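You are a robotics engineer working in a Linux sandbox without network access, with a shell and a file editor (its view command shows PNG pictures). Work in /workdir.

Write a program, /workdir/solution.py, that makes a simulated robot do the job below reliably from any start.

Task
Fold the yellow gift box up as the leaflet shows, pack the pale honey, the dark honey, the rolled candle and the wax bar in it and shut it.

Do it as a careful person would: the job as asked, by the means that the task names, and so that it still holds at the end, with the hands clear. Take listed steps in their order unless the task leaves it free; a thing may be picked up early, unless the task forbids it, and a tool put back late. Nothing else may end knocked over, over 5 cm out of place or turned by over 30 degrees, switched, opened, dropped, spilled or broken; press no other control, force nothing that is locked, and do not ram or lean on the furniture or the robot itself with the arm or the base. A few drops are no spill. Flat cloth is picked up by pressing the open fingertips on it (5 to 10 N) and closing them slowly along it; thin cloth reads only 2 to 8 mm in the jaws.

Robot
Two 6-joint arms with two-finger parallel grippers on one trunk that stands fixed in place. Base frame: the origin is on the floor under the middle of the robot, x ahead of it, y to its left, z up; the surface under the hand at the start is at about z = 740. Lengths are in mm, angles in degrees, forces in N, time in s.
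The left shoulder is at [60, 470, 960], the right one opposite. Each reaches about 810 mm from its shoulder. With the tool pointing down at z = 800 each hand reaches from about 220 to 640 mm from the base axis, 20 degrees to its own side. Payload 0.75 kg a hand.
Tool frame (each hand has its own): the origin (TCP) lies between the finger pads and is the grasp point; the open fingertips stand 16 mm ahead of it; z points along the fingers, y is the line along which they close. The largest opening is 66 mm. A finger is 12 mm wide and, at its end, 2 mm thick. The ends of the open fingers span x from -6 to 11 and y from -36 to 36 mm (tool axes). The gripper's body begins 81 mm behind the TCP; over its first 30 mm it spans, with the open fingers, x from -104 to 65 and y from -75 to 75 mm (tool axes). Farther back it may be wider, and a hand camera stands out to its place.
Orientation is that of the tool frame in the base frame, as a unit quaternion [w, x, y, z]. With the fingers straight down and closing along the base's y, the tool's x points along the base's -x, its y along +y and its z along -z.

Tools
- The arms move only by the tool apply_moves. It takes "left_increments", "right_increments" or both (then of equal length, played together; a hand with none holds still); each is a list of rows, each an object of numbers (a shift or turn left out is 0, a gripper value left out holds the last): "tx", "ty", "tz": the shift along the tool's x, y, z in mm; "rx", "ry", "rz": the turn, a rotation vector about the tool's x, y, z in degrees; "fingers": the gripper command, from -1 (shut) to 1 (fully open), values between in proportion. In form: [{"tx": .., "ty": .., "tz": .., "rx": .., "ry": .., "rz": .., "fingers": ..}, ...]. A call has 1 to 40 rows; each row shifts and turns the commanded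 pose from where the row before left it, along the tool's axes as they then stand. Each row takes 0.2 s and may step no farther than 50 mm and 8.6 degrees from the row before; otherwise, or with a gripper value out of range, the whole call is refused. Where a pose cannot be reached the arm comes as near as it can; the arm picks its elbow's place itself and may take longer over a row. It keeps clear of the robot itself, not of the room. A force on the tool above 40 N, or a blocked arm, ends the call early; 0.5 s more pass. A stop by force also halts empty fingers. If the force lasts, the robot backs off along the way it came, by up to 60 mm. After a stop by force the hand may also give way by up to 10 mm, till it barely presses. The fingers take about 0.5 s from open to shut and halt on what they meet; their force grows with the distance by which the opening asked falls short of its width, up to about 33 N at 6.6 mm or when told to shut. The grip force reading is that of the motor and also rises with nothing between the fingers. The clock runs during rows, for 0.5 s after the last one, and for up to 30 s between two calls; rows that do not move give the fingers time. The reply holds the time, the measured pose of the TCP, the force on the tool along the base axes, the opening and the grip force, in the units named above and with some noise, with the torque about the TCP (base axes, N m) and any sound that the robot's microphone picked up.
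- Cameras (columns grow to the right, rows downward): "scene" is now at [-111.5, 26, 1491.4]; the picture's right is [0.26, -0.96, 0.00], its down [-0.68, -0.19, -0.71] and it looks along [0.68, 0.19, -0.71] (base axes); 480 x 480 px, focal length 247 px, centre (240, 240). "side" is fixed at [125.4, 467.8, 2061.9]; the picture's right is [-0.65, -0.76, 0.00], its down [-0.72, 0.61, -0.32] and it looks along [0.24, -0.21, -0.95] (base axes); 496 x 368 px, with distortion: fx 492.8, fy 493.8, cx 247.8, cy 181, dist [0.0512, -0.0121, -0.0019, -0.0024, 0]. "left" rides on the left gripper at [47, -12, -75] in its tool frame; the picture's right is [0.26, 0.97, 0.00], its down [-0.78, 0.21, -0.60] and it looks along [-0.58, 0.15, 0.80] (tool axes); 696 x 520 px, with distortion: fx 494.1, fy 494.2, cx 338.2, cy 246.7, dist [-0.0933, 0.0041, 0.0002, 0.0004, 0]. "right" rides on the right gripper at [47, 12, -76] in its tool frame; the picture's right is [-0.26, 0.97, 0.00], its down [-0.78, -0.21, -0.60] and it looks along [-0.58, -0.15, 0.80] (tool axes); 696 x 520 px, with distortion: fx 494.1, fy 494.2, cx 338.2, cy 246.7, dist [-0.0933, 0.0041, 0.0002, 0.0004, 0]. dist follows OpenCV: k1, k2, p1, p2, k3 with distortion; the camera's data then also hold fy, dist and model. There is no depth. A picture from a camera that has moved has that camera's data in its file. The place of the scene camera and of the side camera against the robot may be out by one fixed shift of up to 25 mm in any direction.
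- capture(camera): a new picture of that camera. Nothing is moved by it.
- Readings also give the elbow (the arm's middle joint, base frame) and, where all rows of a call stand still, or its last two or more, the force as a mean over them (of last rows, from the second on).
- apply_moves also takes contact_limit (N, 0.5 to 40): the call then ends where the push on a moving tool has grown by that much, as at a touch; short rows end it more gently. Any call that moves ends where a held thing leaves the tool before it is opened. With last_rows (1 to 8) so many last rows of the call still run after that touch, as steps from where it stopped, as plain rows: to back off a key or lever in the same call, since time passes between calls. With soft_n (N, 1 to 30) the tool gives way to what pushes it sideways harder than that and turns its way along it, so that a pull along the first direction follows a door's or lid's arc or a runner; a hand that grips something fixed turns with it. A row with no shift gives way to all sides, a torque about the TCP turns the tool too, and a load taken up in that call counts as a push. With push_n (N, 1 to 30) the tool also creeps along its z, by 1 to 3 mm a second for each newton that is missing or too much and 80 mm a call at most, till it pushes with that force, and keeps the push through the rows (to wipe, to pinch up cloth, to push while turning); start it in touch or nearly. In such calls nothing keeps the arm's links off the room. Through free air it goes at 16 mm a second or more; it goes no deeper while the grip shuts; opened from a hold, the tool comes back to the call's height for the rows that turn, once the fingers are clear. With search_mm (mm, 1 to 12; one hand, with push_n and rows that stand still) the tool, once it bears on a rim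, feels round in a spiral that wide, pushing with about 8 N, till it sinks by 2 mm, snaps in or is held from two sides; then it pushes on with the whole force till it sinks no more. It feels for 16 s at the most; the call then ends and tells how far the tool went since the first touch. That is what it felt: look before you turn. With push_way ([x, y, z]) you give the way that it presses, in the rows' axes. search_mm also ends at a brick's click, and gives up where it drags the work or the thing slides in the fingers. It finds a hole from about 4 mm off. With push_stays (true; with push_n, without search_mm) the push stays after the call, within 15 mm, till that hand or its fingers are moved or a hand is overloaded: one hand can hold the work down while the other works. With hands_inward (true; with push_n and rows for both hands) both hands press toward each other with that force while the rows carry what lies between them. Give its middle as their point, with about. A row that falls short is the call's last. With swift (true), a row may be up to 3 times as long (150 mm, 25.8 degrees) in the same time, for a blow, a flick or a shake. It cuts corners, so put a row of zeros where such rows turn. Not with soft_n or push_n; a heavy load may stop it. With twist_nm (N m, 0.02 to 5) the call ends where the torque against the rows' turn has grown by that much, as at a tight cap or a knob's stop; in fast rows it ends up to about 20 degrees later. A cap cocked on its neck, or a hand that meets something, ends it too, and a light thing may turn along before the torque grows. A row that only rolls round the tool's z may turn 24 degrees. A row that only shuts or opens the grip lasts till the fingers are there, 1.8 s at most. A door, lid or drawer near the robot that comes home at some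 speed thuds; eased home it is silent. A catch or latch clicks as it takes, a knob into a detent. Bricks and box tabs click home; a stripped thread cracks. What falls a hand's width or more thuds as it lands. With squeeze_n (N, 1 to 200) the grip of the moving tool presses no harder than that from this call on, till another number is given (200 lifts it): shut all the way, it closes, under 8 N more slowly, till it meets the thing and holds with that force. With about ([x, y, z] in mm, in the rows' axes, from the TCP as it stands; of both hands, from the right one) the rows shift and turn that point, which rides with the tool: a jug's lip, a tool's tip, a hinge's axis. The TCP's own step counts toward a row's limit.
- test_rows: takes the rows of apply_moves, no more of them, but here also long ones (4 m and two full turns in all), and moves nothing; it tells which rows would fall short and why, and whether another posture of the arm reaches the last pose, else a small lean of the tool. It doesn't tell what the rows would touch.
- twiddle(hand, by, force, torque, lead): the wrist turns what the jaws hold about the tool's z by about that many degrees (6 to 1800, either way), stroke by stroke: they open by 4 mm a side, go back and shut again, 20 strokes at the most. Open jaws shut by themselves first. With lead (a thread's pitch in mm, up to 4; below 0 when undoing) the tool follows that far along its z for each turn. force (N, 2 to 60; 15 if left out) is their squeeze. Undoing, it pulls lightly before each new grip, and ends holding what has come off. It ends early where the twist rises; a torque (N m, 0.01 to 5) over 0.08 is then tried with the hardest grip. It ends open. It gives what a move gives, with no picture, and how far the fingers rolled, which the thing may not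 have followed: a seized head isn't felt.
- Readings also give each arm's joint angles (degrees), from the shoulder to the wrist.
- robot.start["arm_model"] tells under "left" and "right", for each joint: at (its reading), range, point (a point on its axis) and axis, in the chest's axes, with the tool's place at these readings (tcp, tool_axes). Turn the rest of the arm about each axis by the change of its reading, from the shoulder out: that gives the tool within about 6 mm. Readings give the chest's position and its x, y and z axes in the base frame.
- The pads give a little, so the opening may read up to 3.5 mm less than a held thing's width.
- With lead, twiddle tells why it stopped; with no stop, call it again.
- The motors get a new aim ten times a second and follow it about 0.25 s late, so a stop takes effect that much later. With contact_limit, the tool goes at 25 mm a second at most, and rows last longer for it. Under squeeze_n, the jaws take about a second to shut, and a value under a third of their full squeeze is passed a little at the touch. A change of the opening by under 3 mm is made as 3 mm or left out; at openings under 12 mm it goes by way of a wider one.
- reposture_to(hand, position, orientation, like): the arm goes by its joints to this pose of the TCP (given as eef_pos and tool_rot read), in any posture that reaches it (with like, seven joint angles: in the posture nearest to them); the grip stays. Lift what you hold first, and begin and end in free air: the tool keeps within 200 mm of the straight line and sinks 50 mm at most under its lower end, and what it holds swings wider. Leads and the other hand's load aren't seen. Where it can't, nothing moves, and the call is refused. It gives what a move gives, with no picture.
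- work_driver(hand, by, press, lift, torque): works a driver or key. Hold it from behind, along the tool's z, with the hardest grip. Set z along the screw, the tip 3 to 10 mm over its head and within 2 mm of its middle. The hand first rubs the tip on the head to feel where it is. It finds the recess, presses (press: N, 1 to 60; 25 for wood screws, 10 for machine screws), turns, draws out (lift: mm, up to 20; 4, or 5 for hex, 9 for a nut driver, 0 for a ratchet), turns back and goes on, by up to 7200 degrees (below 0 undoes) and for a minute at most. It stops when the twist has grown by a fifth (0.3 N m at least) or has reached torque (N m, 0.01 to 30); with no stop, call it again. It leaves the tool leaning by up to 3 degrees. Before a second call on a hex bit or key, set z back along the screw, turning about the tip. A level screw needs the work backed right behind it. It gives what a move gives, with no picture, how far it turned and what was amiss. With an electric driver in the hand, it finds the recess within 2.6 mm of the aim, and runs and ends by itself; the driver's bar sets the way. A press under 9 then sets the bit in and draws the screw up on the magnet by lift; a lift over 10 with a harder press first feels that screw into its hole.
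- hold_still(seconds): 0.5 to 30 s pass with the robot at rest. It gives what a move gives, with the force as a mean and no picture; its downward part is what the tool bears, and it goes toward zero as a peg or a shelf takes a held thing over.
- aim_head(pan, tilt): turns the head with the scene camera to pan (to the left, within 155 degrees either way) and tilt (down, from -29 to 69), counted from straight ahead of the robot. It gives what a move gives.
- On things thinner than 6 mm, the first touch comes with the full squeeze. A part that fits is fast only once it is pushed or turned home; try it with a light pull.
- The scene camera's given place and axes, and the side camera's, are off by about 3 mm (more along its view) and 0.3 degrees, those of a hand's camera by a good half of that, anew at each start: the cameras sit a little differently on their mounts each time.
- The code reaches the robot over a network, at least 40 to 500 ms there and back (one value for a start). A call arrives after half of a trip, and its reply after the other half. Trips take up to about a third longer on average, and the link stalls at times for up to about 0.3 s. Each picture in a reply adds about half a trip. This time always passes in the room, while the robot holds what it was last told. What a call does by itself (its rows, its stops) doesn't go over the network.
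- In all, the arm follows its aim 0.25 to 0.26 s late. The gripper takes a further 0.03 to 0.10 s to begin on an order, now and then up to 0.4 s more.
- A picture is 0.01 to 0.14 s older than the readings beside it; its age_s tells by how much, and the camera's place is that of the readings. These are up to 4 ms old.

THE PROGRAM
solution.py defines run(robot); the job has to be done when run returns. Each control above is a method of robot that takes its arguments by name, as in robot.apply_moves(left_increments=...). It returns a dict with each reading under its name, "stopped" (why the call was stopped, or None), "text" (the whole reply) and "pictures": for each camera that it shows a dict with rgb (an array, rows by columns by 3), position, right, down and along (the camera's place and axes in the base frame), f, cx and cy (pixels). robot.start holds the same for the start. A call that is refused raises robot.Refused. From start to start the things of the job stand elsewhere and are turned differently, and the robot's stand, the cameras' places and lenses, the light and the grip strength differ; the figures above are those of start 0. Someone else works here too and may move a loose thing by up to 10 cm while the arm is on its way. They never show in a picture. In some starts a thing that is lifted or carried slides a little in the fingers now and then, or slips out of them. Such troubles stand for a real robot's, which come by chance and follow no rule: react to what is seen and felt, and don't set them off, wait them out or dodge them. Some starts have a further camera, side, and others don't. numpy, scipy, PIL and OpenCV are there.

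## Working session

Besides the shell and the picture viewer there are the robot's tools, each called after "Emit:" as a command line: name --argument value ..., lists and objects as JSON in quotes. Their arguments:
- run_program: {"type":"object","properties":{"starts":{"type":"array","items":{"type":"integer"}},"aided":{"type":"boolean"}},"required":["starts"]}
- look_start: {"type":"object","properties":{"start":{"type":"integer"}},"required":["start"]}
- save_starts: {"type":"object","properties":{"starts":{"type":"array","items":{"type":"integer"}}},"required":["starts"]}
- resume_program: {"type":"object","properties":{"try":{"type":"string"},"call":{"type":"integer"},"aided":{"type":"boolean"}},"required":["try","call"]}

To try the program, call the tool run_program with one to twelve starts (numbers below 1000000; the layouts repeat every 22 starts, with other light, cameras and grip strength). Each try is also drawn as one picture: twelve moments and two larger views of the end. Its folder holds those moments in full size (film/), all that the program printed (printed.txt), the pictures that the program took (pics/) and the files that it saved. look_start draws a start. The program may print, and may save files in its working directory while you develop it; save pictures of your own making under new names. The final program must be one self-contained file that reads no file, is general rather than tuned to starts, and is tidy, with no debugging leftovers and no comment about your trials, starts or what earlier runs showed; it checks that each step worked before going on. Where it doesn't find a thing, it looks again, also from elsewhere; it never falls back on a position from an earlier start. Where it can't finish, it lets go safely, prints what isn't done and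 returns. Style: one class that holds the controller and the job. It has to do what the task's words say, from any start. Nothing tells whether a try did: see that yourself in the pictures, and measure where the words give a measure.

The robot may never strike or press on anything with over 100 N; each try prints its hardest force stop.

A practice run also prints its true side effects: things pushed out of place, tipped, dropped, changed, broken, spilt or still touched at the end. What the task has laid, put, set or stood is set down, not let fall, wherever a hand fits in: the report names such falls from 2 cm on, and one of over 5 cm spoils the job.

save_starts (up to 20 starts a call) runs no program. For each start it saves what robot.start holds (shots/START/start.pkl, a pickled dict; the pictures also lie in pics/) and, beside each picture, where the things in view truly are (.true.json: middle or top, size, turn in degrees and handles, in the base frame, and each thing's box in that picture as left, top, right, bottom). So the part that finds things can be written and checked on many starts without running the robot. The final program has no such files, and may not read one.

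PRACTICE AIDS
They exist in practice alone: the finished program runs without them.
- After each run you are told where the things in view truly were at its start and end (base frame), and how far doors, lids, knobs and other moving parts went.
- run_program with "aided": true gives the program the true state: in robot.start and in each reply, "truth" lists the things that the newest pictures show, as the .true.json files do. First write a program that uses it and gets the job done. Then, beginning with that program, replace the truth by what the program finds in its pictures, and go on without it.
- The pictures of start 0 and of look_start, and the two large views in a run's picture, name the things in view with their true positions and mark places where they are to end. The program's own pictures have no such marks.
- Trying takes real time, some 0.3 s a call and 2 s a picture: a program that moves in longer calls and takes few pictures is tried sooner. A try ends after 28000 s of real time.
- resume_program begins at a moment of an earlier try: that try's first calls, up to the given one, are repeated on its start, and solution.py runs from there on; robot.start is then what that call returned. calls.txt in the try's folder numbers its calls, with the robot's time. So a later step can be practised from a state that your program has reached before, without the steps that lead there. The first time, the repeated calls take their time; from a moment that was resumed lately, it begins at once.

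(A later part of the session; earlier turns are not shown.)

```bash
cd /workdir; wc src/*; cat src/6_job.py
```

```text
  298  1690 12316 src/1_geometry.py
  200  1494 10601 src/2_grips.py
  255  1816 13963 src/3_vision.py
  169  1269  9545 src/4_room.py
  344  1937 17307 src/5_motion.py
  479  2596 24022 src/6_job.py
   70   317  5048 src/dev.py
   14    81  1123 src/truth.py
 1829 11200 93925 total
    # ------------------------------------------------------------ moving the box

    def merits(self, stage, places):
        """How much leeway and room (up to 30) a stage has with the box at each of these places."""
        if len(places) > 200:
            return np.concatenate([self.merits(stage, half) for half in np.array_split(places, 2)])
        table = self.room.table
        merits = np.minimum(-(places[:, :2] @ table[:, :2].T + table[:, 2]).max(1) - 35, 30)
        for hand, group in stage.groups:
            poses = on_table(places[merits > -10])[:, None]
            spare = np.max([leeway(getattr(self, hand), poses @ path, bend)[0] for path in group for bend in (1, -1)], 0)
            merits[merits > -10] = np.minimum(merits[merits > -10], 2 * spare)
        room = clearance(self.room, apply(on_table(places[merits > -10]), stage.room)).min(1)
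        merits[merits > -10] = np.minimum(merits[merits > -10], room * 30 / stage.enough)
        return merits

    def better_place(self, name, grips):
        """A clearly better place for a stage, to which one of the grips can take the box; else its present place."""
        needs = STAGES[name]
        transport = stage([[[grip] for grip in grips]], [box_corners(self.expected)], enough=8)

        def best(places, count):
            merits = self.merits(needs, places) - .02 * norm((places - self.place) * (1, 1, 3))
            order = np.argsort(-merits)[:200]
            ways = np.linspace(self.place, places[order], 5)[1:].reshape(-1, 3)
            merits = merits[order] + np.minimum(self.merits(transport, ways).reshape(4, -1).min(0) - 8, 0)
            return places[order[np.argsort(-merits)[:count]]], merits.max()

        coarse, _ = best(lattice(range(260, 560, 20), range(160, 640, 20), range(-70, 71, 10)), 5)
        fine, merit = best((coarse[:, None] + lattice(range(-15, 16, 5), range(-15, 16, 5), range(-6, 7, 2))).reshape(-1, 3), 1)
        return fine[0] if merit > 1.25 * self.merits(needs, self.place[None])[0] else self.place

    def way_to(self, place):
        return invert(self.box) @ on_table(np.linspace(self.place, place, 7))

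    def steer(self):
        """Slides the flat blank, under two fingertips, to where its back wall can be raised."""
        for _ in range(4):
            self.look()
            grips = [steering_grip(), steering_grip() @ FLIP]
            place = self.better_place("back wall", grips)
            if (place == self.place).all():
                return
            paths = [self.way_to(place) @ grip for grip in grips]
            path = paths[self.choose(*paths)[0]]
            self.approach([shift(z=6) @ path[0], *path], 57)
            self.go(path[0], step=2)
            self.press(18)
            self.go(path[1:], step=8, angle=2, push=-18 * Z)
            self.go([shift(z=6) @ path[-1], shift(z=40) @ path[-1]], step=10)
            self.state.update(zip(STATE, place))

    def off_front_wall(self, grip, length):
        """The way straight back from a grip on the front wall, and round the tuck flap if that is folded."""
        if self.state["tuck"] < 20:
            return [grip @ shift(z=-length)]
        return [grip @ shift(z=-48), shift(-30) @ grip @ shift(z=-75)]

    def take_front_wall(self, path):
        """Shuts the fingers on the front wall, which may lean out, and draws it upright to the path's beginning."""
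        leaning = shift(.5 * min(self.state["front"] - 86, 0)) @ path[0]
        self.approach([leaning, *path], 40, self.off_front_wall(leaning, 20)[::-1])
        self.go([blend(leaning, path[0], part) for part in (.3, .6, 1, 1)], (40, 10, 0), squeeze_n=200)
        self.pinch()
        self.state["front"] = 85

    def carry(self, name):
        """Takes the box by its front wall to a good place for a stage."""
        for _ in range(3):
            grips = [carrying_grip(), carrying_grip() @ FLIP]
            place = self.better_place(name, grips)
            if (place == self.place).all():
                return
            paths = [self.way_to(place) @ grip for grip in grips]
            path = paths[self.choose(*paths)[0]]
            self.take_front_wall(path)
            self.go([*shift(z=1) @ path, path[-1]], step=12, angle=3)
            self.state.update(zip(STATE, place))
            self.grip(30)
            self.go(self.off_front_wall(path[0], 40))
            self.look()

    # ------------------------------------------------------------ folding

    def require(self, crease, least):
        self.look()
        if self.state[crease] < least:
            raise RuntimeError(f"the crease {crease} stands at {self.state[crease]:.0f} degrees only")

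    def pry_ear(self, end):
        """One fingertip pins the flat wall; the other bites the edge of its left ear and bends it up from the table."""
        span = 8.5 + 52.7 * cos(self.state[EAR[end], 1])
        self.approach([prying_pose(end, 8, -2, 66)] + [prying_pose(end, 2, lean, 61) for lean in range(0, 47, 5)], 66)
        self.changes = {(EAR[end], 1): 26}
        self.go(prying_pose(end, CARD, -2, 66), step=2)
        self.press(23)
        self.go([prying_pose(end, 2.5, -2, width) for width in np.interp(range(1, 7), (0, 3), (66, span))], 46,
                push=(0, -2, -23), squeeze_n=6.5)
        self.go([prying_pose(end, 2.5, lean, span - lean ** 2 / 400) for lean in np.r_[0, np.linspace(2, 47, 13)]],
                push=(0, -3, -26))
        self.go([prying_pose(end, 3, 46, span - 5)] * 2)
        self.go([prying_pose(end, *key) for key in ((4, 45, 60), (7, 42, 66), (10, 36, 66), (14, 30, 66))], (56, 66, 66),
                angle=7, late=True, squeeze_n=200)
        self.go([prying_pose(end, 30, 15, 66), prying_pose(end, 60, 0, 66)])
        self.require((EAR[end], 1), 19)

    def raise_wall(self, end):
        """Swings a wall far past upright by its left ear, so that it stays upright; the back wall also moves the box on."""
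        wall, ear = WALL[end], (EAR[end], 1)
        if self.state[wall] > 77:
            return
        if self.state[wall] < 20 and self.state[ear] < 19:
            self.pry_ear(end)
        rising = wall_path(end, self.state[wall] * (self.state[wall] > 6), 120)
        self.changes = {wall: 89, ear: 4}
        place = self.better_place("front wall", rising[-1:]) if end > 0 else self.place
        way = self.way_to(place)
        path = [*rising, *(shift(z=3) @ way[1:-1] @ rising[-1] if (place != self.place).any() else []),
                *way[-1] @ wall_path(end, 120, 168)]
        self.approach([shift(z=-1) @ path[0], *path], 56, [shift(0, 22, -1) @ path[0], shift(0, 11, -1) @ path[0]])
        self.go([path[0]] * 5, (56, 0), squeeze_n=200)
        self.pinch()
        self.go(path, step=15, angle=3)
        self.state.update(zip(STATE, place))
        self.wait(4)
        self.go([shift(z=-1) @ wall_pose(end, 120, -10), wall_pose(end, 92, 0)], angle=3)
        self.grip(30)
        self.go(wall_pose(end, 92, 0) @ shift(z=-60))
        self.require(wall, 77)

    def sweep_ear(self, end, side, keys, offset):
        """Pushes an ear in through rows of `ear_pose` and lets it come back.

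        The pinning finger must not slide, so each piece of the path begins where the hand has really got to.
        """
        release = np.array([(*keys[-1, :3], width) for width in np.linspace(66, 8, 9)])
        self.go(shift(*offset) @ [shift(z=4), SAME] @ ear_pose(end, side, *keys[0]), step=3)
        self.press(13)
        extra = 0
        for piece, force in [(keys[first:first + 5], 13) for first in range(0, len(keys) - 1, 4)] + [(release, 9)]:
            if piece is release:
                self.wait(3)
            poses = np.array([ear_pose(end, side, *key) for key in piece[1:]])
            self.go(shift(*offset) @ poses, piece[:, 3], angle=3, push=-(force + extra) * Z, squeeze_n=20)
            offset, extra = (self.reached() - poses[-1])[:3, 3], np.clip(extra + .4 * (force - self.load), -8, 8)
            self.arm.q = posture_for(self.arm, self.box @ shift(*offset) @ poses[-1], self.arm.q)
        self.go(shift(z=5) @ self.aimed())

    def fold_ear(self, end, side):
        """The back wall gives way more, so its ears get a second push from nearer by."""
        ear = EAR[end], side
        if self.state[ear] > 65:
            return
        keys = ear_stages(end, 8)
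        path = [ear_pose(end, side, *key) for key in keys]
        self.approach([shift(z=6) @ path[0], *path], 66, [path[0] @ shift(z=-40)])
        self.changes = {WALL[end]: 78, ear: 86}
        self.sweep_ear(end, side, keys, np.zeros(3))
        if end > 0:
            self.sweep_ear(end, side, between([(10, 25, 86, 8), (10, 25, 87, 36), (8, 25, 76, 66)], 4), (6, -12 * side, 0))
        self.require(ear, 65)

    def rock(self, side):
        """Rolls the box over a side wall, which stays behind on the table, so that this wall stands up half way."""
        if self.state["outer", side] > 33:
            return
        grip = rocking_grip(side, 88)
        path = [rocked(side, roll) @ rocking_grip(side, 90) for roll in np.linspace(0, 92, 13)]
        self.take_front_wall([grip, *path])
        self.changes = {("outer", side): 44}
        self.go(path, angle=4)
        self.wait(2)
        self.go(path[::-1], angle=6)
        self.go([grip] * 3, 30)
        self.go(grip @ shift(z=-60))
        self.require(("outer", side), 33)

    def seat_back(self):
        """Sets the back wall upright by its left ear, which brings the back ears down on the base."""
        grip = back_ear_grip(1, self.state["back"], self.state["back ear", 1])
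        path = [grip, back_ear_grip(1, 92, 90), shift(z=-1) @ back_ear_grip(1, 93, 90)]
        self.approach(path, 34)
        self.pinch()
        self.changes = {"back": 84, ("outer", 1): 37}
        self.go(path[1:], step=5, angle=3)
        self.go(back_ear_grip(1, 89, 88))
        self.grip(30)
        self.go(self.aimed() @ shift(z=-60))
        self.require("back", 78)

    def stroke(self, side, *keys):
        """Moves through key rows of `side_pose`, and comes to rest at each."""
        for start, stop in zip(keys, keys[1:]):
            rows = np.linspace(start, stop, max(7, abs(stop[3] - start[3]) // 5))
            self.go([side_pose(side, *row) for row in rows[1:]], abs(rows[:, 3]), angle=6, late=True)
            if (self.reached() - self.aimed())[2, 3] > 9:
                raise RuntimeError("the inner wall is caught on the ears")

    def curl(self, side):
        """The fingers walk over the inner wall, holding it down in turn, until they straddle it and can bend it in."""
        self.stroke(side, (48, 74, -43, 24), (47, 69, -20, 26), (46, 68, 15, 26), (45, 68, 15, 0), (44, 68, -28, 0),
                    (41, 68, -28, -64), (40, 67, 12, -64), (36, 65, 10, -45), (30, 54, 4, -43), (28, 44, 0, -39))
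        self.state.update(zip(STATE, apply(self.box, -28 * side * Y)[:2]))

    def seat_tabs(self, side):
        """Pinches the inner wall to the outer one and draws it down by leaning the hand inward."""
        self.stroke(side, (56, 44, 0, -39), (68, 33, 0, -27), (66, 18, 0, -29), (74, 18, 2, -22), (80, 20, 6, -15),
                    (85, 21, 6, -9), (88, 21, 0, -4), (90, 20, 0, 0))
        for lean in 11, 16, 21, 25:
            self.go(side_pose(side, 90 - .3 * lean, 18, -lean), angle=2)
            if self.clicked:
                break
        way_out = [(70, 90, 0, -40)] if self.clicked else [(45, 50, 0, -62), (45, 62, -28, -62), (70, 110, -28, -62)]
        self.stroke(side, (90 - .3 * lean, 18, -lean, 0), (70, 24, 0, -40), *way_out)

    def lock_side(self, side):
        """Raises a side wall, rolls its inner half over the ears and pushes it home until its tabs click."""
        creases = [(name, side) for name in ("outer", "top", "inner")]
        if creases[0] in self.locked:
            return
        angles = [self.state[crease] for crease in creases]
        path = side_path(side, *angles)
        rest = [side_pose(side, 60, 60, lean) for lean in range(-60, 25, 10)] + [side_pose(side, 90, 20, 0)]
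        self.approach(path + rest, 32, [path[0] @ shift(z=-25)])
        self.pinch()
        self.changes = dict.fromkeys(creases, UPRIGHT)
        short = difference(self.reached(), path[0])[0][2]
        self.go(side_path(side, *angles, 46.5 + short)[1:], angle=4)
        self.go([side_pose(side, *key) for key in ((53, 90, -59, 3), (52, 87, -57, 6), (51, 83, -53, 14), (49, 79, -48, 20),
                                                   (48, 74, -43, 24))], (0, 0, 0, 14, 20, 24))
        self.curl(side)
        self.clicked = False
        self.seat_tabs(side)
        if not self.clicked:
            raise RuntimeError("the tabs of the side wall didn't click")
        self.locked.update(creases + [(ear, side) for ear in EAR.values()])
        self.state.update(dict.fromkeys(self.locked, UPRIGHT))
        self.changes = {}
        self.look()

    def square_side(self, side):
        """Presses the top of a locked side wall flat."""
        self.approach([side_pose(side, 87, 76, 0)], 0)
        self.go(side_pose(side, 87, 66, 0), step=2)
        self.press(20)
        self.go([side_pose(side, 87, 72, 0), side_pose(side, 87, 100, 0)])

    # ------------------------------------------------------------ packing

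    def grip_merits(self, arm, name, poses):
        """How much leeway and room (up to 25) an arm has when it takes a thing in each of these poses of the base frame."""
        others = {other: place for other, place in self.room.goods.items() if other != name}
        room = SimpleNamespace(leaflet=self.room.leaflet, board=None, goods=others)
        spare = leeway(arm, np.stack([poses, shift(z=80) @ poses, poses @ HOVER], -3), 1)[0]
        corners = apply(poses, HAND_CORNERS)
        gaps = np.minimum(clearance(room, corners), gap_to_tray(apply(invert(self.box), corners)))
        return np.minimum(np.minimum(spare, 2 * gaps.min(-1)), 25) + .02 * spare

    def grips_on(self, arm, name):
        """The left hand has to hold a thing as it goes into the box; the right hand is free."""
        leans = [GOODS[name].lean] if arm is self.left else range(10, 41, 10)
        step = 10 if name != "wax bar" else 180 if arm is self.left else 90
        return np.array([goods_grip(name, 0 * X, heading, lean) for heading, lean in lattice(range(0, 360, step), leans)])

    def best_grip(self, arm, name):
        grips = self.grips_on(arm, name)
        merits = self.grip_merits(arm, name, standing(self.room.goods[name]) @ grips)
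        return merits.max(), grips[merits.argmax()]

    def take(self, name):
        """Looks where a thing is now, lifts it, and gives the hand's pose on it."""
        goods = self.room.goods
        for again in range(4):
            before = goods[name]
            self.look_at_goods(list(goods), [name], before)
            merit, grip = self.best_grip(self.arm, name)
            if merit < 2:
                raise RuntimeError(f"the {self.arm.name} hand can't get at the {name}")
            pose = invert(self.box) @ standing(goods[name]) @ grip
            self.travel(self.choose([pose @ HOVER, pose], bends=[1])[1], 66)
            if (again and norm((goods[name] - before)[:2]) < 4) or still_there(self.snapshot(), name, goods[name]):
                break
        else:
            raise RuntimeError(f"the {name} doesn't stay in its place")
        self.go([pose @ shift(z=-10), pose])
        self.settle()
        self.grip(0, squeeze=15)
        if self.width < GOODS[name].width - 7:
            raise RuntimeError(f"the fingers missed the {name}")
        self.arm.took = name, self.box @ pose
        self.go(shift(z=45) @ pose)
        return grip

    def set_down(self, pose):
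        self.go(shift(z=6) @ pose)
        self.settle()
        self.go(pose, step=3)
        if self.width < 15:
            raise RuntimeError("a thing has slipped out of the fingers")
        self.grip(self.width + 8)
        self.arm.took = None
        self.go(shift(z=75) @ pose)

    def put(self, pose):
        """Stands what the hand holds outside the box; the pose is the hand's, in the base frame."""
        self.travel(self.choose([shift(z=45) @ invert(self.box) @ pose], bends=[1])[1], height=65)
        self.set_down(invert(self.box) @ pose)

    def bring_nearer(self, name):
        """The right hand stands a thing on a free spot of the table, turned so that the left hand can take it."""
        self.park()
        with self.using(self.right):
            grip = self.take(name)
            spots = lattice(range(280, 560, 20), range(-140, 240, 20), [TABLE_Z])
            table = self.room.table
            spots = spots[(clearance(self.room, spots) > 42) & (norm(spots[:, :2] - self.place[:2]) > 230)
                          & ((spots[:, :2] @ table[:, :2].T + table[:, 2]).max(1) < -40)]
            if not len(spots):
                raise RuntimeError("there is no free spot between the hands")
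            poses = on_table([(x, y, yaw) for x, y, _ in spots for yaw in range(0, 360, 20)])
            merits = np.minimum(self.grip_merits(self.right, name, poses @ grip),
                                self.grip_merits(self.left, name, poses[:, None] @ self.grips_on(self.left, name)).max(1))
            best = poses[merits.argmax()]
            self.put(best @ grip)
            self.room.goods[name] = np.r_[best[:2, 3], atan2(best[1, 0], best[0, 0]), 0]
            self.park()

    def pack(self, name):
        if name not in self.room.goods:
            return
        if self.best_grip(self.left, name)[0] < 8:
            self.bring_nearer(name)
        self.take(name)
        path = packing_path(name)
        self.travel(self.choose(path, bends=[1])[1], height=65)
        self.go(path[1:-1])
        self.set_down(path[-1])
        del self.room.goods[name]
        self.look()

    # ------------------------------------------------------------ the lid

    def hold_box(self):
        """The right hand bears on the right wall, so that the box doesn't tip while the lid's wings are folded."""
        if self.holding is not None:
            return
        with self.using(self.right):
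            pose = holding_pose(HOLDING[self.choose(*([holding_pose(heading)] for heading in HOLDING))[0]])
            self.holding = self.box @ holding_path(pose)
            self.approach([shift(z=8) @ pose], 0, holding_path(pose))
            self.go(pose, step=2)
            for force in range(16, 41, 6):
                self.press(force)
                if self.load > 14:
                    break
        self.look()

    def free_box(self):
        if self.holding is None:
            return
        with self.using(self.right):
            path, self.holding = invert(self.box) @ self.holding, None
            self.go([self.reached(), shift(z=10) @ self.reached(), *shift(z=5) @ path[::-1]])
            self.park()

    def fold_wing(self, side):
        wing = "wing", side
        if self.state[wing] > 86:
            return
        self.hold_box()
        path = [wing_pose(side, angle, self.state["lid"]) for angle in np.linspace(self.state[wing], 164, 33)]
        self.approach(path, 30)
        self.pinch()
        self.changes = {wing: 95}
        self.go(path[1:])
        self.wait(3)
        self.go([path[-1]] * 4, (0, 30))
        self.go(path[-1] @ shift(z=-45), step=8)
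        self.require(wing, 86)

    def fold_tuck(self):
        if self.state["tuck"] > 45:
            return
        lid, angles = self.state["lid"], np.linspace(self.state["tuck"], 105, 21)
        paths = sum((either_way([tuck_pose(angle, slant, lid) for angle in angles]) for slant in (0, 25, -25)), [])
        path = np.array(paths[self.choose(*paths)[0]])
        self.approach(path, 30)
        self.pinch()
        self.changes = {"tuck": 56}
        self.go(path)
        self.wait(3)
        self.go(path[angles > 56][::-1])
        self.grip(20)
        self.go(self.aimed() @ shift(z=-40))
        self.require("tuck", 45)

    def shut_lid(self):
        """The lid stays down only with its tuck flap behind the front wall; otherwise it springs back half way."""
        if self.state["lid"] > 75:
            return
        poses, widths = closing_path(self.state["lid"], self.state["tuck"], 7)
        path = either_way(poses)[self.choose(*either_way(poses))[0]]
        self.approach(path, widths[0])
        self.changes = {"lid": 86, "tuck": 92}
        for first in range(0, len(path) - 1, 7):
            self.go(path[first + 1:first + 8], widths[first:first + 8], late=True)
        self.state.update(zip(STATE, apply(self.box, 12 * X)[:2]))
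        self.require("lid", 75)

    def press_lid(self):
        self.approach([hand_pose((-45, 0, 90))], 0)
        self.changes = {"lid": 90}
        self.go(hand_pose((-45, 0, 65)), step=3)
        self.go(hand_pose((-45, 0, 90)))
        self.require("lid", 87)

    # ------------------------------------------------------------ the whole job

    def let_go(self):
        """Puts back what a hand carries, frees both hands from the box and lifts them clear."""
        for arm in self.left, self.right:
            with self.using(arm):
                if arm.took and self.width > 15:
                    self.put(arm.took[1])
                elif arm.took:
                    self.room.goods[arm.took[0]][:2] = (self.box @ self.reached())[:2, 3]
                elif arm is self.right and self.holding is not None:
                    self.free_box()
                elif self.reached()[2, 3] < self.headroom:
                    self.grip(66 if len(self.room.goods) == len(GOODS) else max(30, self.width))
                    self.go(shift(z=10) @ self.reached() @ shift(z=-30))
                arm.took = None
                self.park()

    def insist(self, stage_name, step, *arguments):
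        """Does a step; after trouble it lets go, looks at the box again, sets it right and tries anew."""
        for attempt in range(ATTEMPTS):
            try:
                if attempt and step != self.survey:
                    self.let_go()
                    self.look()
                    if stage_name and self.state["lid"] < 15:
                        self.carry(stage_name)
                return step(*arguments)
            except RuntimeError:
                if attempt == ATTEMPTS - 1:
                    raise

    def plan(self):
        """The parts of the job: what each is about, the stage for which the box is first carried to a place, and the steps."""
        return [
            ("finding the things", None, [(self.survey,)]),
            ("the front and back walls", None, [(self.steer,), (self.raise_wall, 1), (self.raise_wall, -1)]),
            ("the ears", "ears", [(self.fold_ear, end, side) for end in (-1, 1) for side in (-1, 1)]),
            ("the outer side walls", "rocking", [(self.rock, -1), (self.rock, 1)]),
            ("the inner side walls", "sides", [(self.seat_back,), (self.lock_side, 1), (self.lock_side, -1),
                                               (self.square_side, -1), (self.square_side, 1), (self.look,)]),
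            ("packing", "packing", [(self.pack, name) for name in GOODS]),
            ("the lid's wings", "wings", [(self.fold_wing, -1), (self.fold_wing, 1), (self.free_box,), (self.look,)]),
            ("shutting the lid", "lid", [(self.fold_tuck,), (self.shut_lid,), (self.press_lid,)])]

    def run(self):
        plan = self.plan()
        try:
            while plan:
                _, stage_name, steps = plan[0]
                if stage_name:
                    self.insist(None, self.carry, stage_name)
                for step in steps:
                    self.insist(stage_name, *step)
                del plan[0]
        except RuntimeError as trouble:
            print(f"Stopped, because {trouble}. Not done: {', '.join(part for part, _, _ in plan)}.")
            with suppress(RuntimeError):
                self.let_go()


def run(robot):
    GiftBoxJob(robot).run()
```

```bash
cd /workdir; cat src/5_motion.py; cat src/2_grips.py
```

```text
ATTEMPTS = 5


class GiftBoxJob:
    """Controls the arms and does the job. Poses and pushes are given in the box frame; trouble raises RuntimeError."""

    def __init__(self, robot):
        self.robot, self.reply = robot, robot.start
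        self.left, self.right = self.make_arm("left", -1), self.make_arm("right", 1)
        self.arm = self.left
        self.state = dict.fromkeys(STATE, 0.)
        self.changes, self.locked = {}, set()
        self.room = SimpleNamespace(leaflet=None, table=None, board=None, goods={})
        self.clicked, self.holding = False, None

    # ------------------------------------------------------------ moving an arm

    def make_arm(self, name, sign):
        model = self.reply["arm_model"][name]
        tcp = self.read_tcp(name)
        arm = SimpleNamespace(
            name=name, sign=sign, limits=np.array(model["range"])[MOVING_JOINTS],
            shoulder=np.add(self.reply["chest position"], model["point"][1]), errors=np.zeros(len(ERROR_SPREAD)),
            mount=invert(tcp) @ camera_pose(self.reply["pictures"][name]), command=tcp, in_step=False, fingers=1.,
            bias=np.zeros(6), heading=np.zeros(6), took=None)
        arm.q = self.read_joints(arm)
        return arm

    def read_tcp(self, name):
        return frame(Rotation.from_quat(np.roll(self.reply[name + "_tool_rot"], -1)).as_matrix(), self.reply[name + "_eef_pos"])

    def read_joints(self, arm):
        return nearest_joints(arm, self.read_tcp(arm.name), np.array(self.reply[arm.name + "_joint angles"])[MOVING_JOINTS])

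    @contextmanager
    def using(self, arm):
        self.arm, before = arm, self.arm
        try:
            yield
        finally:
            self.arm = before

    @property
    def place(self):
        return np.array([self.state[key] for key in STATE[:3]])

    @property
    def box(self):
        return on_table(self.place)

    @property
    def expected(self):
        return {**self.state, **self.changes}

    @property
    def headroom(self):
        """The height above which the hand is clear of the box and the goods."""
        return max(90, box_corners(self.expected)[:, 2].max() + 22, box_corners(self.state)[:, 2].max() + 22)

    @property
    def width(self):
        return self.reply[self.arm.name + "_gripper_width"]

    @property
    def load(self):
        return self.reply[self.arm.name + "_force"][2]

    def reached(self):
        return invert(self.box) @ tip_at(self.arm, self.read_joints(self.arm))

    def aimed(self):
        return invert(self.box) @ tip_at(self.arm, self.arm.q)

    def call(self, control, **arguments):
        """Runs a control with the present arm. Any stop is trouble, unless card has only slid between the fingers."""
        arm = self.arm
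        try:
            self.reply = getattr(self.robot, control)(**arguments)
        except self.robot.Refused as refusal:
            raise RuntimeError(f"{control} was refused: {refusal}") from refusal
        self.clicked |= "click" in self.reply["text"]
        if self.reply["stopped"] or "out of reach" in self.reply["text"]:
            arm.q, arm.command, arm.in_step = self.read_joints(arm), self.read_tcp(arm.name), False
            arm.bias = SAG * weight_torques(arm, arm.q)
            reason = self.reply["stopped"] or "a pose was out of reach"
            if "held thing" not in reason or self.width < 1 or arm.took:
                raise RuntimeError(reason)

    def lead(self, q, push=None):
        """How far the joints have to be commanded beyond q to overcome weight and friction, and to push."""
        arm = self.arm
        torques = weight_torques(arm, q)
        extra = (FRICTION + LOAD_FRICTION * abs(torques)) * arm.heading + arm.bias
        if push is not None:
            levers = self.levers(q)
            give = levers * .0573 / STIFFNESS[:, None]
            extra = extra + give @ (self.box[:3, :3] @ push - np.linalg.solve(levers.T @ give, levers.T @ extra))
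        return extra - SAG * torques

    def levers(self, q):
        """How far the fingertips move for a degree of each joint."""
        tcp, points, axes = chain(self.arm, q)
        return np.radians(np.cross(axes, (tcp @ TIP)[:3, 3] - points))

    def play(self, postures, width=None, push=None, late=False, **options):
        """One row for each posture. Widths are spread over the rows; `late` holds the quick fingers back by a row."""
        arm = self.arm
        fingers = np.full(len(postures), arm.fingers)
        if width is not None:
            widths = np.interp(np.linspace(0, 1, len(postures) + 1)[1:], np.linspace(0, 1, np.size(width)), np.ravel(width))
            fingers = np.clip(widths / 33 - 1, -1, 1)
        if late:
            postures, fingers = [*postures, postures[-1]], np.r_[arm.fingers, fingers]
        rows, origins = [], []
        previous = self.read_joints(arm) if push is None else arm.q
        for number, (q, opening) in enumerate(zip(postures, fingers)):
            arm.heading = np.clip(arm.heading + (q - previous) / (.06 if push is None else .4), -1, 1)
            start, goal = arm.command, chain(arm, q + self.lead(q, push))[0]
            offset, rotation = difference(start, goal)
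            for part in np.linspace(0, 1, int(max(norm(offset) / 49, norm(rotation) / 8.5)) + 2)[1:]:
                command = blend(start, goal, part)
                values = np.hstack([*difference(arm.command, command), opening]).tolist()
                rows.append(dict(zip(("tx", "ty", "tz", "rx", "ry", "rz", "fingers"), values)))
                origins.append(number)
                arm.command = command
            arm.q, arm.fingers, previous = q, opening, q
        for first in range(0, len(rows), 40):
            self.call("apply_moves", **{arm.name + "_increments": rows[first:first + 40]}, **options)
            if self.reply["stopped"]:
                row = re.search(r"row (\d+)", self.reply["stopped"])
                rest = origins[:first + (int(row[1]) if row else 40)][-1]
                return self.play(postures[rest:], 33 * (1 + np.r_[0, fingers[rest:]]), push, **options)

    def postures(self, poses, step=25, angle=5.5, q=None):
        """Postures along straight lines through the poses."""
        q = self.arm.q if q is None else q
        start, found = tip_at(self.arm, q), []
        for goal in self.box @ np.reshape(poses, (-1, 4, 4)):
            offset, rotation = difference(start, goal)
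            count = max(1, int(np.ceil(max(norm(offset) / step, norm(rotation) / angle) - 1e-3)))
            for part in np.linspace(0, 1, count + 1)[1:]:
                target = posture_for(self.arm, blend(start, goal, part), q)
                found.extend(np.linspace(q, target, int(abs(target - q).max() / (1.6 * angle)) + 2)[1:])
                q = target
            start = goal
        return found

    def go(self, poses, width=None, step=25, angle=5.5, **options):
        self.play(self.postures(poses, step, angle), width, **options)

    def settle(self):
        """Takes out what friction has left between the hand and its aim, in free air."""
        arm = self.arm
        for _ in range(2):
            if norm((self.reached() - self.aimed())[:3, 3]) > 1.2:
                miss = arm.q - self.read_joints(arm)
                arm.bias = arm.bias + .8 * miss * (miss * arm.heading > 0)
                self.play([arm.q])
        arm.bias = arm.bias / 2

    def press(self, force):
        self.arm.heading[1:3] = np.clip(-force * .0573 * self.levers(self.arm.q)[1:3, 2], -1, 1)
        self.play([self.arm.q] * 2, push=-force * Z)

    def grip(self, width, squeeze=200):
        self.arm.fingers = float(np.clip(width / 33 - 1, -1, 1))
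        self.call("apply_moves", **{self.arm.name + "_increments": [{"fingers": self.arm.fingers}]}, squeeze_n=squeeze)

    def pinch(self):
        self.grip(0)
        if not 1 < self.width < 5:
            raise RuntimeError(f"the fingers hold {self.width} mm instead of the card")

    def wait(self, seconds):
        self.call("hold_still", seconds=seconds)

    def reposture(self, q):
        """Goes by the joints; this alone can bend the wrist the other way, and it brings the command back in step."""
        arm = self.arm
        target = q - SAG * weight_torques(arm, q)
        tcp = chain(arm, target)[0]
        self.call("reposture_to", hand=arm.name, position=tcp[:3, 3].tolist(), like=np.insert(target, 2, 0).tolist(),
                  orientation=np.roll(Rotation.from_matrix(tcp[:3, :3]).as_quat(), 1).tolist())
        arm.q, arm.command, arm.in_step, arm.bias, arm.heading = q, tcp, True, np.zeros(6), np.zeros(6)

    def column(self, q, height):
        """Postures up from q until all of the hand is above a height, as straight as the arm's reach and joints allow."""
        arm, found = self.arm, [q]
        pose = tip_at(arm, q)
        rise = max(0, TABLE_Z + height - apply(pose, HAND_CORNERS)[:, 2].min())
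        for z in np.linspace(0, rise, int(np.ceil(rise / 36)) + 1)[1:]:
            wrist = chain(arm, found[0])[1][4] + z * Z - arm.shoulder
            q = posture_for(arm, shift(*z * Z - unit(wrist) * max(0, norm(wrist) - 599)) @ pose, q)
            found.append(np.clip(q, arm.limits[:, 0] + 6, arm.limits[:, 1] - 6))
        return found

    def arc(self, start, goal):
        """Postures evenly between two, as few as the rows allow."""
        poses = [chain(self.arm, q)[0] for q in np.linspace(start, goal, 9)]
        size = max(max(norm(offset) / 42, norm(rotation) / 7.5) for offset, rotation in map(difference, poses, poses[1:]))
        return list(np.linspace(start, goal, int(max(8 * size, abs(goal - start).max() / 12)) + 2)[1:])

    def travel(self, q, width=None, height=None):
        """Up, over the box and down to a posture."""
        arm = self.arm
        line = np.linspace(tip_at(arm, arm.q)[:2, 3], tip_at(arm, q)[:2, 3], 9)
        height = height or (self.headroom if norm(line - self.place[:2]).min() < 260 else 90)
        by_joints = q[4] * arm.q[4] < 0 or not arm.in_step
        for extra in range(45 * by_joints, 106, 15):
            up, down = self.column(arm.q, height + extra), self.column(q, height + extra)[::-1]
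            over = self.arc(up[-1], down[0])
            if min(apply(tip_at(arm, p), HAND_CORNERS)[:, 2].min() for p in over) > TABLE_Z + height - 8:
                break
        held = 33 * (arm.fingers + 1)
        width = held if width is None else width
        if by_joints:
            self.play(up)
            self.reposture(down[0])
            up = over = []
        if len(down) > 1:
            down.insert(-1, .3 * down[-2] + .7 * down[-1])
        self.play(up[1:] + over + down, [held] * max(len(up), 1) + [width] * len(over + down))

    def choose(self, *paths, bends=(1, -1)):
        """The number of the path that leaves the joints most leeway, and the posture in which to begin it."""
        options = [(*leeway(self.arm, self.box @ np.array(path), bend), number)
                   for number, path in enumerate(paths) for bend in bends]
        spare, q, number = max(options, key=lambda option: option[0] - .02 * abs(option[1][3]))
        if spare < 1:
            raise RuntimeError("the arm can't reach the work")
        return number, q

    def approach(self, path, width, lead_in=()):
        """Travels to a path's beginning, by way of some poses before it."""
        self.travel(self.choose([*lead_in, *path])[1], width)
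        if len(lead_in):
            self.go([*lead_in[1:], path[0]])
        self.settle()

    def park(self):
        arm = self.arm
        spot = arm.shoulder * (1, 1, 0) + (300, 40, TABLE_Z + 300)
        self.travel(posture_for(arm, hand_pose(spot), RESTING), 66)

    # ------------------------------------------------------------ looking

    def capture(self, camera):
        self.reply = {**self.reply, **self.robot.capture(camera=camera)}
        return self.reply["pictures"][camera]

    def snapshot(self):
        return make_view(self.capture(self.arm.name), self.arm, self.read_joints(self.arm))

    def photograph(self, target, distance, swivel=0, tilt=0, lean=0):
        """A hand camera's view of a point of the base frame, from the side of the shoulder swivelled by an angle."""
        arm = self.arm
        bearing = turn(Z, atan2(*(target - arm.shoulder)[1::-1]))
        camera = invert(TIP) @ arm.mount
        height = self.headroom if norm(target[:2] - self.place[:2]) < 200 else 90
        for more, back in lattice((0, -10, 10, -20, 20, 30, 40), range(0, 200, 20)):
            pose = bearing @ turn(X, tilt) @ turn(Y, -lean - more) @ turn(Z, swivel + 15 * arm.sign) @ hand_pose(0 * X)
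            pose[:3, 3] = target - apply(pose @ camera, unit((0, -.2, 1)) * (distance + back))
            (spare, q), corners = leeway(arm, pose[None], 1), apply(pose, HAND_CORNERS)
            if spare > 5 and corners[:, 2].min() > TABLE_Z + height and clearance(self.room, corners).min() > 25:
                self.travel(q, 66)
                return self.snapshot()
        raise RuntimeError("the arm can't bring its camera to the work")

    def calibrate(self, shots):
        """Learns how far the arm's readings are off, from views of the flat blank in different postures."""
        arm = self.arm
        views, spread = [], LOOSE if arm is self.left else {}
        for x, y, *viewpoint in shots:
            view = self.photograph(apply(self.box, (x, y, 0)), *viewpoint)
            rough = overlay([view], self.state)
            refine([view], rough, rough, LOOSE, (24, 14, 8, 5, 3, 3), jitter=20)
            count, share = support([view])
            if count > 80 and share > .8:
                view.jitter = np.zeros(6)
                mount_camera(view)
                views.append(view)
                for tolerance in (60, 20, 6, 2, 1, 1):
                    self.state = adjust(views, self.state, self.state, spread, tolerance, .5, calibrate=True)
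        if len(views) < .6 * len(shots):
            raise RuntimeError(f"the {arm.name} hand's camera doesn't see the flat box")

    def search(self, find, enough, what):
        """Looks round with the head until a thing is found; gives its place and the view."""
        for pan, tilt in (15, 45), (-12, 52), (35, 52), (10, 66), (10, 30):
            self.call("aim_head", pan=pan, tilt=tilt)
            view = make_view(self.capture("scene"))
            place, score = find(view)
            if score > enough:
                return place, view
        raise RuntimeError(f"{what} isn't seen")

    def survey(self):
        """Finds the blank, the leaflet, the table and the board, and calibrates both arms."""
        room = self.room
        for arm in self.right, self.left:
            with self.using(arm):
                self.park()
        blank, view = self.search(find_blank, .6, "the flat box")
        self.state.update(zip(STATE, blank))
        room.table = find_table(view, blank[:2])
        room.leaflet = self.search(find_leaflet, .4, "the leaflet")[0]
        room.board = self.search(find_board, .1, "the board with the goods")[0]
        self.calibrate([(60, 0, 430), (20, 0, 300, 75), (0, 30, 240, 40, -30), (130, 0, 250, 0, 0, -15), (0, -30, 240, -40, 30),
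                        (20, 0, 300, -75), (40, 0, 260, -140, 0, 20)])
        head_error = (self.place - blank) * (1, 1, 0)
        room.leaflet, room.board = room.leaflet + head_error, room.board + head_error
        room.table[:, 2] -= room.table[:, :2] @ head_error[:2]
        self.park()
        with self.using(self.right):
            self.calibrate([(30, -60, 420), (0, -120, 300, 45, -15), (60, -120, 300, -45, 15)])
            self.look_at_goods(list(GOODS), list(GOODS), room.board)
            self.park()

    def look(self):
        """Finds the box again and measures its creases, from more sides if those that were worked on don't show well."""
        middles = [apply(folded(crease, self.expected), PANELS[crease].corners).mean(0) for crease in self.changes]
        target = apply(self.box, np.mean(middles or [0 * X], 0) * (.3, .8, .5) - 12 * X)
        views = []
        for viewpoint in (410,), (400, 35, -20), (400, -35, 20), (540,):
            views.append(self.photograph(target, *viewpoint))
            state, lead = fit_box(views, self.state, self.changes, self.locked)
            count, share = support(views)
            if count > 50 and share > .45 and lead > 3:
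                self.state, self.changes = state, {}
                return
        raise RuntimeError("the box isn't seen as it should be")

    def look_at_goods(self, names, wanted, near):
        """Finds the named things round a place, from two sides, and from farther off if a wanted one isn't there."""
        for distance, swivel in (250 + 35 * len(wanted), 45), (450, 25), (450, 70):
            views = [self.photograph(np.r_[near[:2], TABLE_Z + 30], distance, way * swivel) for way in (1, -1)]
            found = find_goods(views, names, near)
            if len(found) == len(GOODS):
                self.room.board = board_under(found, self.room.board)
            self.room.goods.update(found)
            if set(wanted) <= set(found):
                return
        raise RuntimeError("not seen: " + ", ".join(set(wanted) - set(found)))

# ---------------------------------------------------------------- the hand's ways round the box, in the box frame

WALL = {1: "back", -1: "front"}
EAR = {1: "back ear", -1: "front ear"}
UPRIGHT = 89.3
HOVER = shift(z=-70)
HOLDING = (52, 45, 60)
EARS_IN = {"front": 85, "back": 72, **{(ear, side): 80 for ear in EAR.values() for side in (1, -1)}}
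TRAY = {crease: UPRIGHT for crease in CREASES if "lid" not in PANELS[crease].moved_by}


def drum(radius, heights):
    return np.array([(radius * cos(angle), radius * sin(angle), z) for angle, z in lattice(range(0, 360, 15), heights)])


# Each thing's yellow part, its width, where it is gripped, how far the hand leans, and its place in the box.
GOODS = {"pale honey": SimpleNamespace(solid=drum(19.3, (30, 39)), width=40, grip=(3, 0, 20), lean=36, slot=(25, -40)),
         "dark honey": SimpleNamespace(solid=drum(19.3, (30, 39)), width=40, grip=(3, 0, 20), lean=36, slot=(25, 11)),
         "rolled candle": SimpleNamespace(solid=drum(16, (0, 34)), width=32, grip=(4, 0, 17), lean=25, slot=(-9, -15)),
         "wax bar": SimpleNamespace(solid=lattice((-21.5, 21.5), (-12.5, 12.5), (0, 20)), width=26, grip=(0, 0, 6), lean=27,
                                    slot=(3, 48))}


def steering_grip():
    """Both fingertips on the flat left back ear, 57 mm apart."""
    return hand_pose((88, 116.5, CARD), jaws=(-44, 39, 0))


def carrying_grip():
    return folded("front", {"front": 87}) @ hand_pose((-76.5, 0, CARD / 2), X, Z)


def prying_pose(end, height, lean, width):
    """One fingertip is on the flat wall beside its left ear, and the hand leans about that fingertip."""
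    return turn(X, lean, (0, 79.5, height)) @ hand_pose((85 * end, 81.5 + width / 2, height))


def wall_pose(end, wall, ear):
    """Holds the left ear of a wall."""
    pose = hand_pose((98 * end, 122, CARD / 2), (-cos(52) * end, -sin(52), 0), end * Z)
    return folded((EAR[end], 1), {WALL[end]: wall, (EAR[end], 1): ear}) @ pose


def wall_path(end, start, stop):
    """Swings a wall by its ear, which is bent so that the hand stays above the table."""
    keys = np.array([(0, 48, 0), (20, 42, 0), (40, 33, 0), (60, 22, 0), (80, 8, -1), (100, -5, -2), (120, -15, -2), (168, -36, -2)])
    walls = np.linspace(start, stop, int(abs(stop - start) / 20) + 2)
    ears, drops = (np.interp(walls, keys[:, 0], keys[:, column]) for column in (1, 2))
    return [shift(z=drop) @ wall_pose(end, wall, ear) for wall, ear, drop in zip(walls, ears, drops)]


def ear_pose(end, side, outward, away, roll, width):
    """One fingertip pins the flat side wall while the other sweeps the ear in; the hand leans outward and away."""
    gap, beyond = (44, 38.5) if end > 0 else (42, 41)
    up = unit((-end * sin(away) / cos(away), side * sin(outward) / cos(outward), 1))
    jaws = np.array([end * cos(roll), -side * sin(roll), 0])
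    jaws = unit(jaws - Z * (jaws @ up) / up[2])
    pose = hand_pose((end * (56.5 - gap), side * (90 + beyond), CARD) + jaws * width / 2, -up, side * jaws)
    return shift(z=5.2 * abs(pose[2, 0]) + 2 * max(jaws[2], 0)) @ pose


def ear_stages(end, count):
    if end > 0:
        return between([(46, -3, 5, 66), (46, 0, 12, 27), (42, 22, 36, 24), (26, 28, 54, 32), (8, 27, 60, 66)], count)
    return between([(36, -2, 4, 66), (36, 2, 12, 27), (33, 16, 30, 26), (22, 22, 50, 28), (2, 18, 60, 66)], count)


def rocking_grip(side, angle):
    return folded("front", {"front": angle}) @ hand_pose((-76.5, -20 * side, CARD / 2), (cos(25), side * sin(25), 0), -side * Z)


def rocked(side, roll):
    """The box rolled over the crease of a side wall that lies on the table."""
    return turn(-Y, np.interp(roll, (40, 90), (0, 22)), (-58.2, 0, 0)) @ turn(-side * X, roll, (0, 93.3 * side, CARD / 2))


def back_ear_grip(side, wall, ear):
    pose = hand_pose((100.5, 121 * side, CARD / 2), (-cos(39), -side * sin(39), 0), -side * Z)
    return folded(("back ear", side), {"back": wall, ("back ear", side): ear}) @ pose


def side_pose(side, y, z, lean, width=0):
    """Puts the outer fingertip (the inner one if width is negative) at y and z, the hand leaning outward."""
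    return (shift(-8, side * y, z) @ turn(X, -side * lean)
            @ hand_pose((0, -side * width / 2, 5.2 * sin(22)), (sin(22), 0, -cos(22))))


def side_path(side, outer, top, inner, length=45):
    """Holds the inner wall a length from its crease, and with it raises the outer wall and begins to roll over it."""
    path = []
    for outer, top, inner in between([(outer, top, inner), (70, 8, 8), (83, 21, 13), (88, 44, 17)], 4):
        slopes = np.cumsum([outer, top, inner])
        lengths = np.array([63, 6.9, length])
        path.append(side_pose(side, 93.3 + lengths @ cos(slopes), CARD / 2 + lengths @ sin(slopes), min(90 - slopes[2], 56)))
    return path


def goods_grip(name, foot, heading, lean):
    return shift(*foot) @ turn(Z, heading) @ hand_pose(GOODS[name].grip, (sin(lean), 0, -cos(lean)))


def packing_path(name):
    """Comes in over the right wall and down to the thing's place."""
    pose = goods_grip(name, (*GOODS[name].slot, CARD), 0, GOODS[name].lean)
    return [shift(-20, -170 - pose[1, 3], 75) @ pose, shift(-10, 0, 75) @ pose, shift(z=45) @ pose, pose]


def holding_pose(heading):
    """The shut right hand, lying nearly flat, bears on the box's front right corner."""
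    return shift(-50, -89, 68) @ turn(Z, heading) @ hand_pose(10 * X, (sin(70), 0, -cos(70)), Z) @ turn(Z, 15)


def holding_path(pose):
    back = unit(pose[:3, 2] * (-1, -1, 0))
    return np.array([shift(*280 * back + 130 * Z) @ pose, shift(z=50) @ pose @ shift(z=-100), shift(z=5) @ pose @ shift(z=-70)])


def wing_pose(side, angle, lid=0):
    pose = hand_pose((195.6, 130 * side, CARD / 2), (-cos(18), -side * sin(18), 0), -side * Z)
    return folded(("wing", side), {"back": UPRIGHT, "lid": lid, ("wing", side): angle}) @ pose


def tuck_pose(angle, slant, lid=0):
    """Holds the tuck flap; the lid bends along a little."""
    pose = hand_pose((273.2, 0, CARD / 2), (-cos(slant), -sin(slant), 0), Z)
    return shift(-.05 * angle) @ folded("tuck", {"back": UPRIGHT, "lid": lid + .06 * angle, "tuck": angle}) @ pose


def lid_pose(lid, lean, width):
    """The rear fingertip on the lid."""
    spot = apply(folded("lid", {"back": UPRIGHT, "lid": lid}), (187.2, 0, 0)) + 12 * X
    return shift(*spot) @ turn(Y, -lean) @ hand_pose((-width / 2, 0, 0), jaws=X)


def closing_path(lid, tuck, count):
    """Poses and widths that shut the lid from these angles.

    One finger on the lid and one on the tuck flap curl the flap in and lead it behind the front wall. The first
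    then pushes the lid down, while the second guides the flap.
    """
    least = min(lid, 40)
    keys = [(lid, tuck - 12, 5, 30, 0), (lid, tuck, 10, 30, 0), (max(lid, 12), max(tuck, 70), 25, 15, 0),
            (max(least, 16), 90, 38, 4, 0), (max(least, 18), 108, 42, 0, 0), (max(least, 35), 108, 42, -1, 4),
            (55, 108, 42, -1, 9), (66, 108, 42, -1, 12)]
    poses, widths = [], []
    for lid, tuck, behind, gap, ahead in between(keys, count):
        angles = {"back": UPRIGHT, "lid": lid, "tuck": tuck}
        on_lid, on_tuck = apply(folded("lid", angles), (229.2 - behind, 0, -gap)), apply(folded("tuck", angles), (267.2, 0, 0))
        jaws = unit(on_lid - on_tuck)
        widths.append(min(66, norm(on_lid - on_tuck)))
        poses.append(shift(ahead) @ hand_pose(on_tuck + jaws * widths[-1] / 2, np.cross(Y, jaws), jaws))
    pushing = between([(lid, atan2(jaws[2], jaws[0]), widths[-1]), (80, 7, 47), (84, -2, 66), (89, -8, 66)], count)[1:]
    return poses + [lid_pose(*key) for key in pushing], widths + list(pushing[:, 2])


def stage(paths, shapes, helping=(), enough=30):
    """What a stage of the job needs of the box's place: one path of each group in reach, and free room.

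    The paths are the left hand's, and `helping` are the right hand's.
    """
    groups = [(hand, np.array(group).reshape(-1, *np.shape(group)[-3:]))
              for hand, some in (("left", paths), ("right", helping)) for group in some]
    room = np.vstack(shapes + [apply(group[0], HAND_CORNERS).reshape(-1, 3) for _, group in groups])
    return SimpleNamespace(groups=groups, room=room[np.unique(room // 15, axis=0, return_index=True)[1]], enough=enough)


def either_way(path):
    return [path, [pose @ FLIP for pose in path]]


def stages():
    def prying(end):
        return [prying_pose(end, 70, 0, 66)] + [prying_pose(end, 2, lean, 61) for lean in (0, 15, 30, 47)]

    carrying = either_way([carrying_grip()])
    flaps_up = {**EARS_IN, ("outer", 1): 44, ("outer", -1): 44}
    return {
        "back wall": stage([prying(1), [shift(0, 22, 0) @ wall_pose(1, 0, 48)] + wall_path(1, 0, 120)],
                           [box_corners({"back": angle}) for angle in (0, 30, 120)], enough=15),
        "front wall": stage([wall_path(1, 90, 168), prying(-1), [shift(0, 22, 0) @ wall_pose(-1, 0, 48)] + wall_path(-1, 0, 168),
                             carrying], [box_corners({"back": back, "front": front}) for back, front in ((147, 0), (80, 25))]),
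        "ears": stage([[ear_pose(end, side, *keys) for keys in ear_stages(end, 3)] for end in (1, -1) for side in (1, -1)]
                      + [carrying], [box_corners(EARS_IN)]),
        "rocking": stage([[rocked(side, roll) @ rocking_grip(side, 90) for roll in range(0, 93, 23)] for side in (1, -1)],
                         [box_corners(EARS_IN)] + [apply(rocked(side, roll), box_corners({**EARS_IN, ("outer", side): roll}))
                                                   for side in (1, -1) for roll in (45, 70, 92)]),
        "sides": stage([side_path(side, 42, 0, 0) + [side_pose(side, 50, 65, lean) for lean in (-40, -20, 0, 15)]
                        + [side_pose(side, 88, 18, lean) for lean in (6, -21)] for side in (1, -1)]
                       + [[back_ear_grip(1, 72, 78), back_ear_grip(1, 92, 90)], carrying], [box_corners(flaps_up)]),
        "packing": stage([packing_path(name) for name in GOODS] + [carrying],
                         [box_corners(TRAY), lattice((-100, -50, 0, 50), (-130, -160), [20])]),
        "wings": stage([[wing_pose(side, angle) for angle in range(0, 165, 20)] for side in (1, -1)] + [carrying],
                       [box_corners(TRAY)], helping=[[[holding_pose(heading)] for heading in HOLDING]]),
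        "lid": stage([sum((either_way([tuck_pose(angle, slant) for angle in range(0, 106, 15)]) for slant in (0, 25, -25)), []),
                      either_way(closing_path(0, 56, 1)[0]), carrying], [box_corners(TRAY)])}


STAGES = stages()
```

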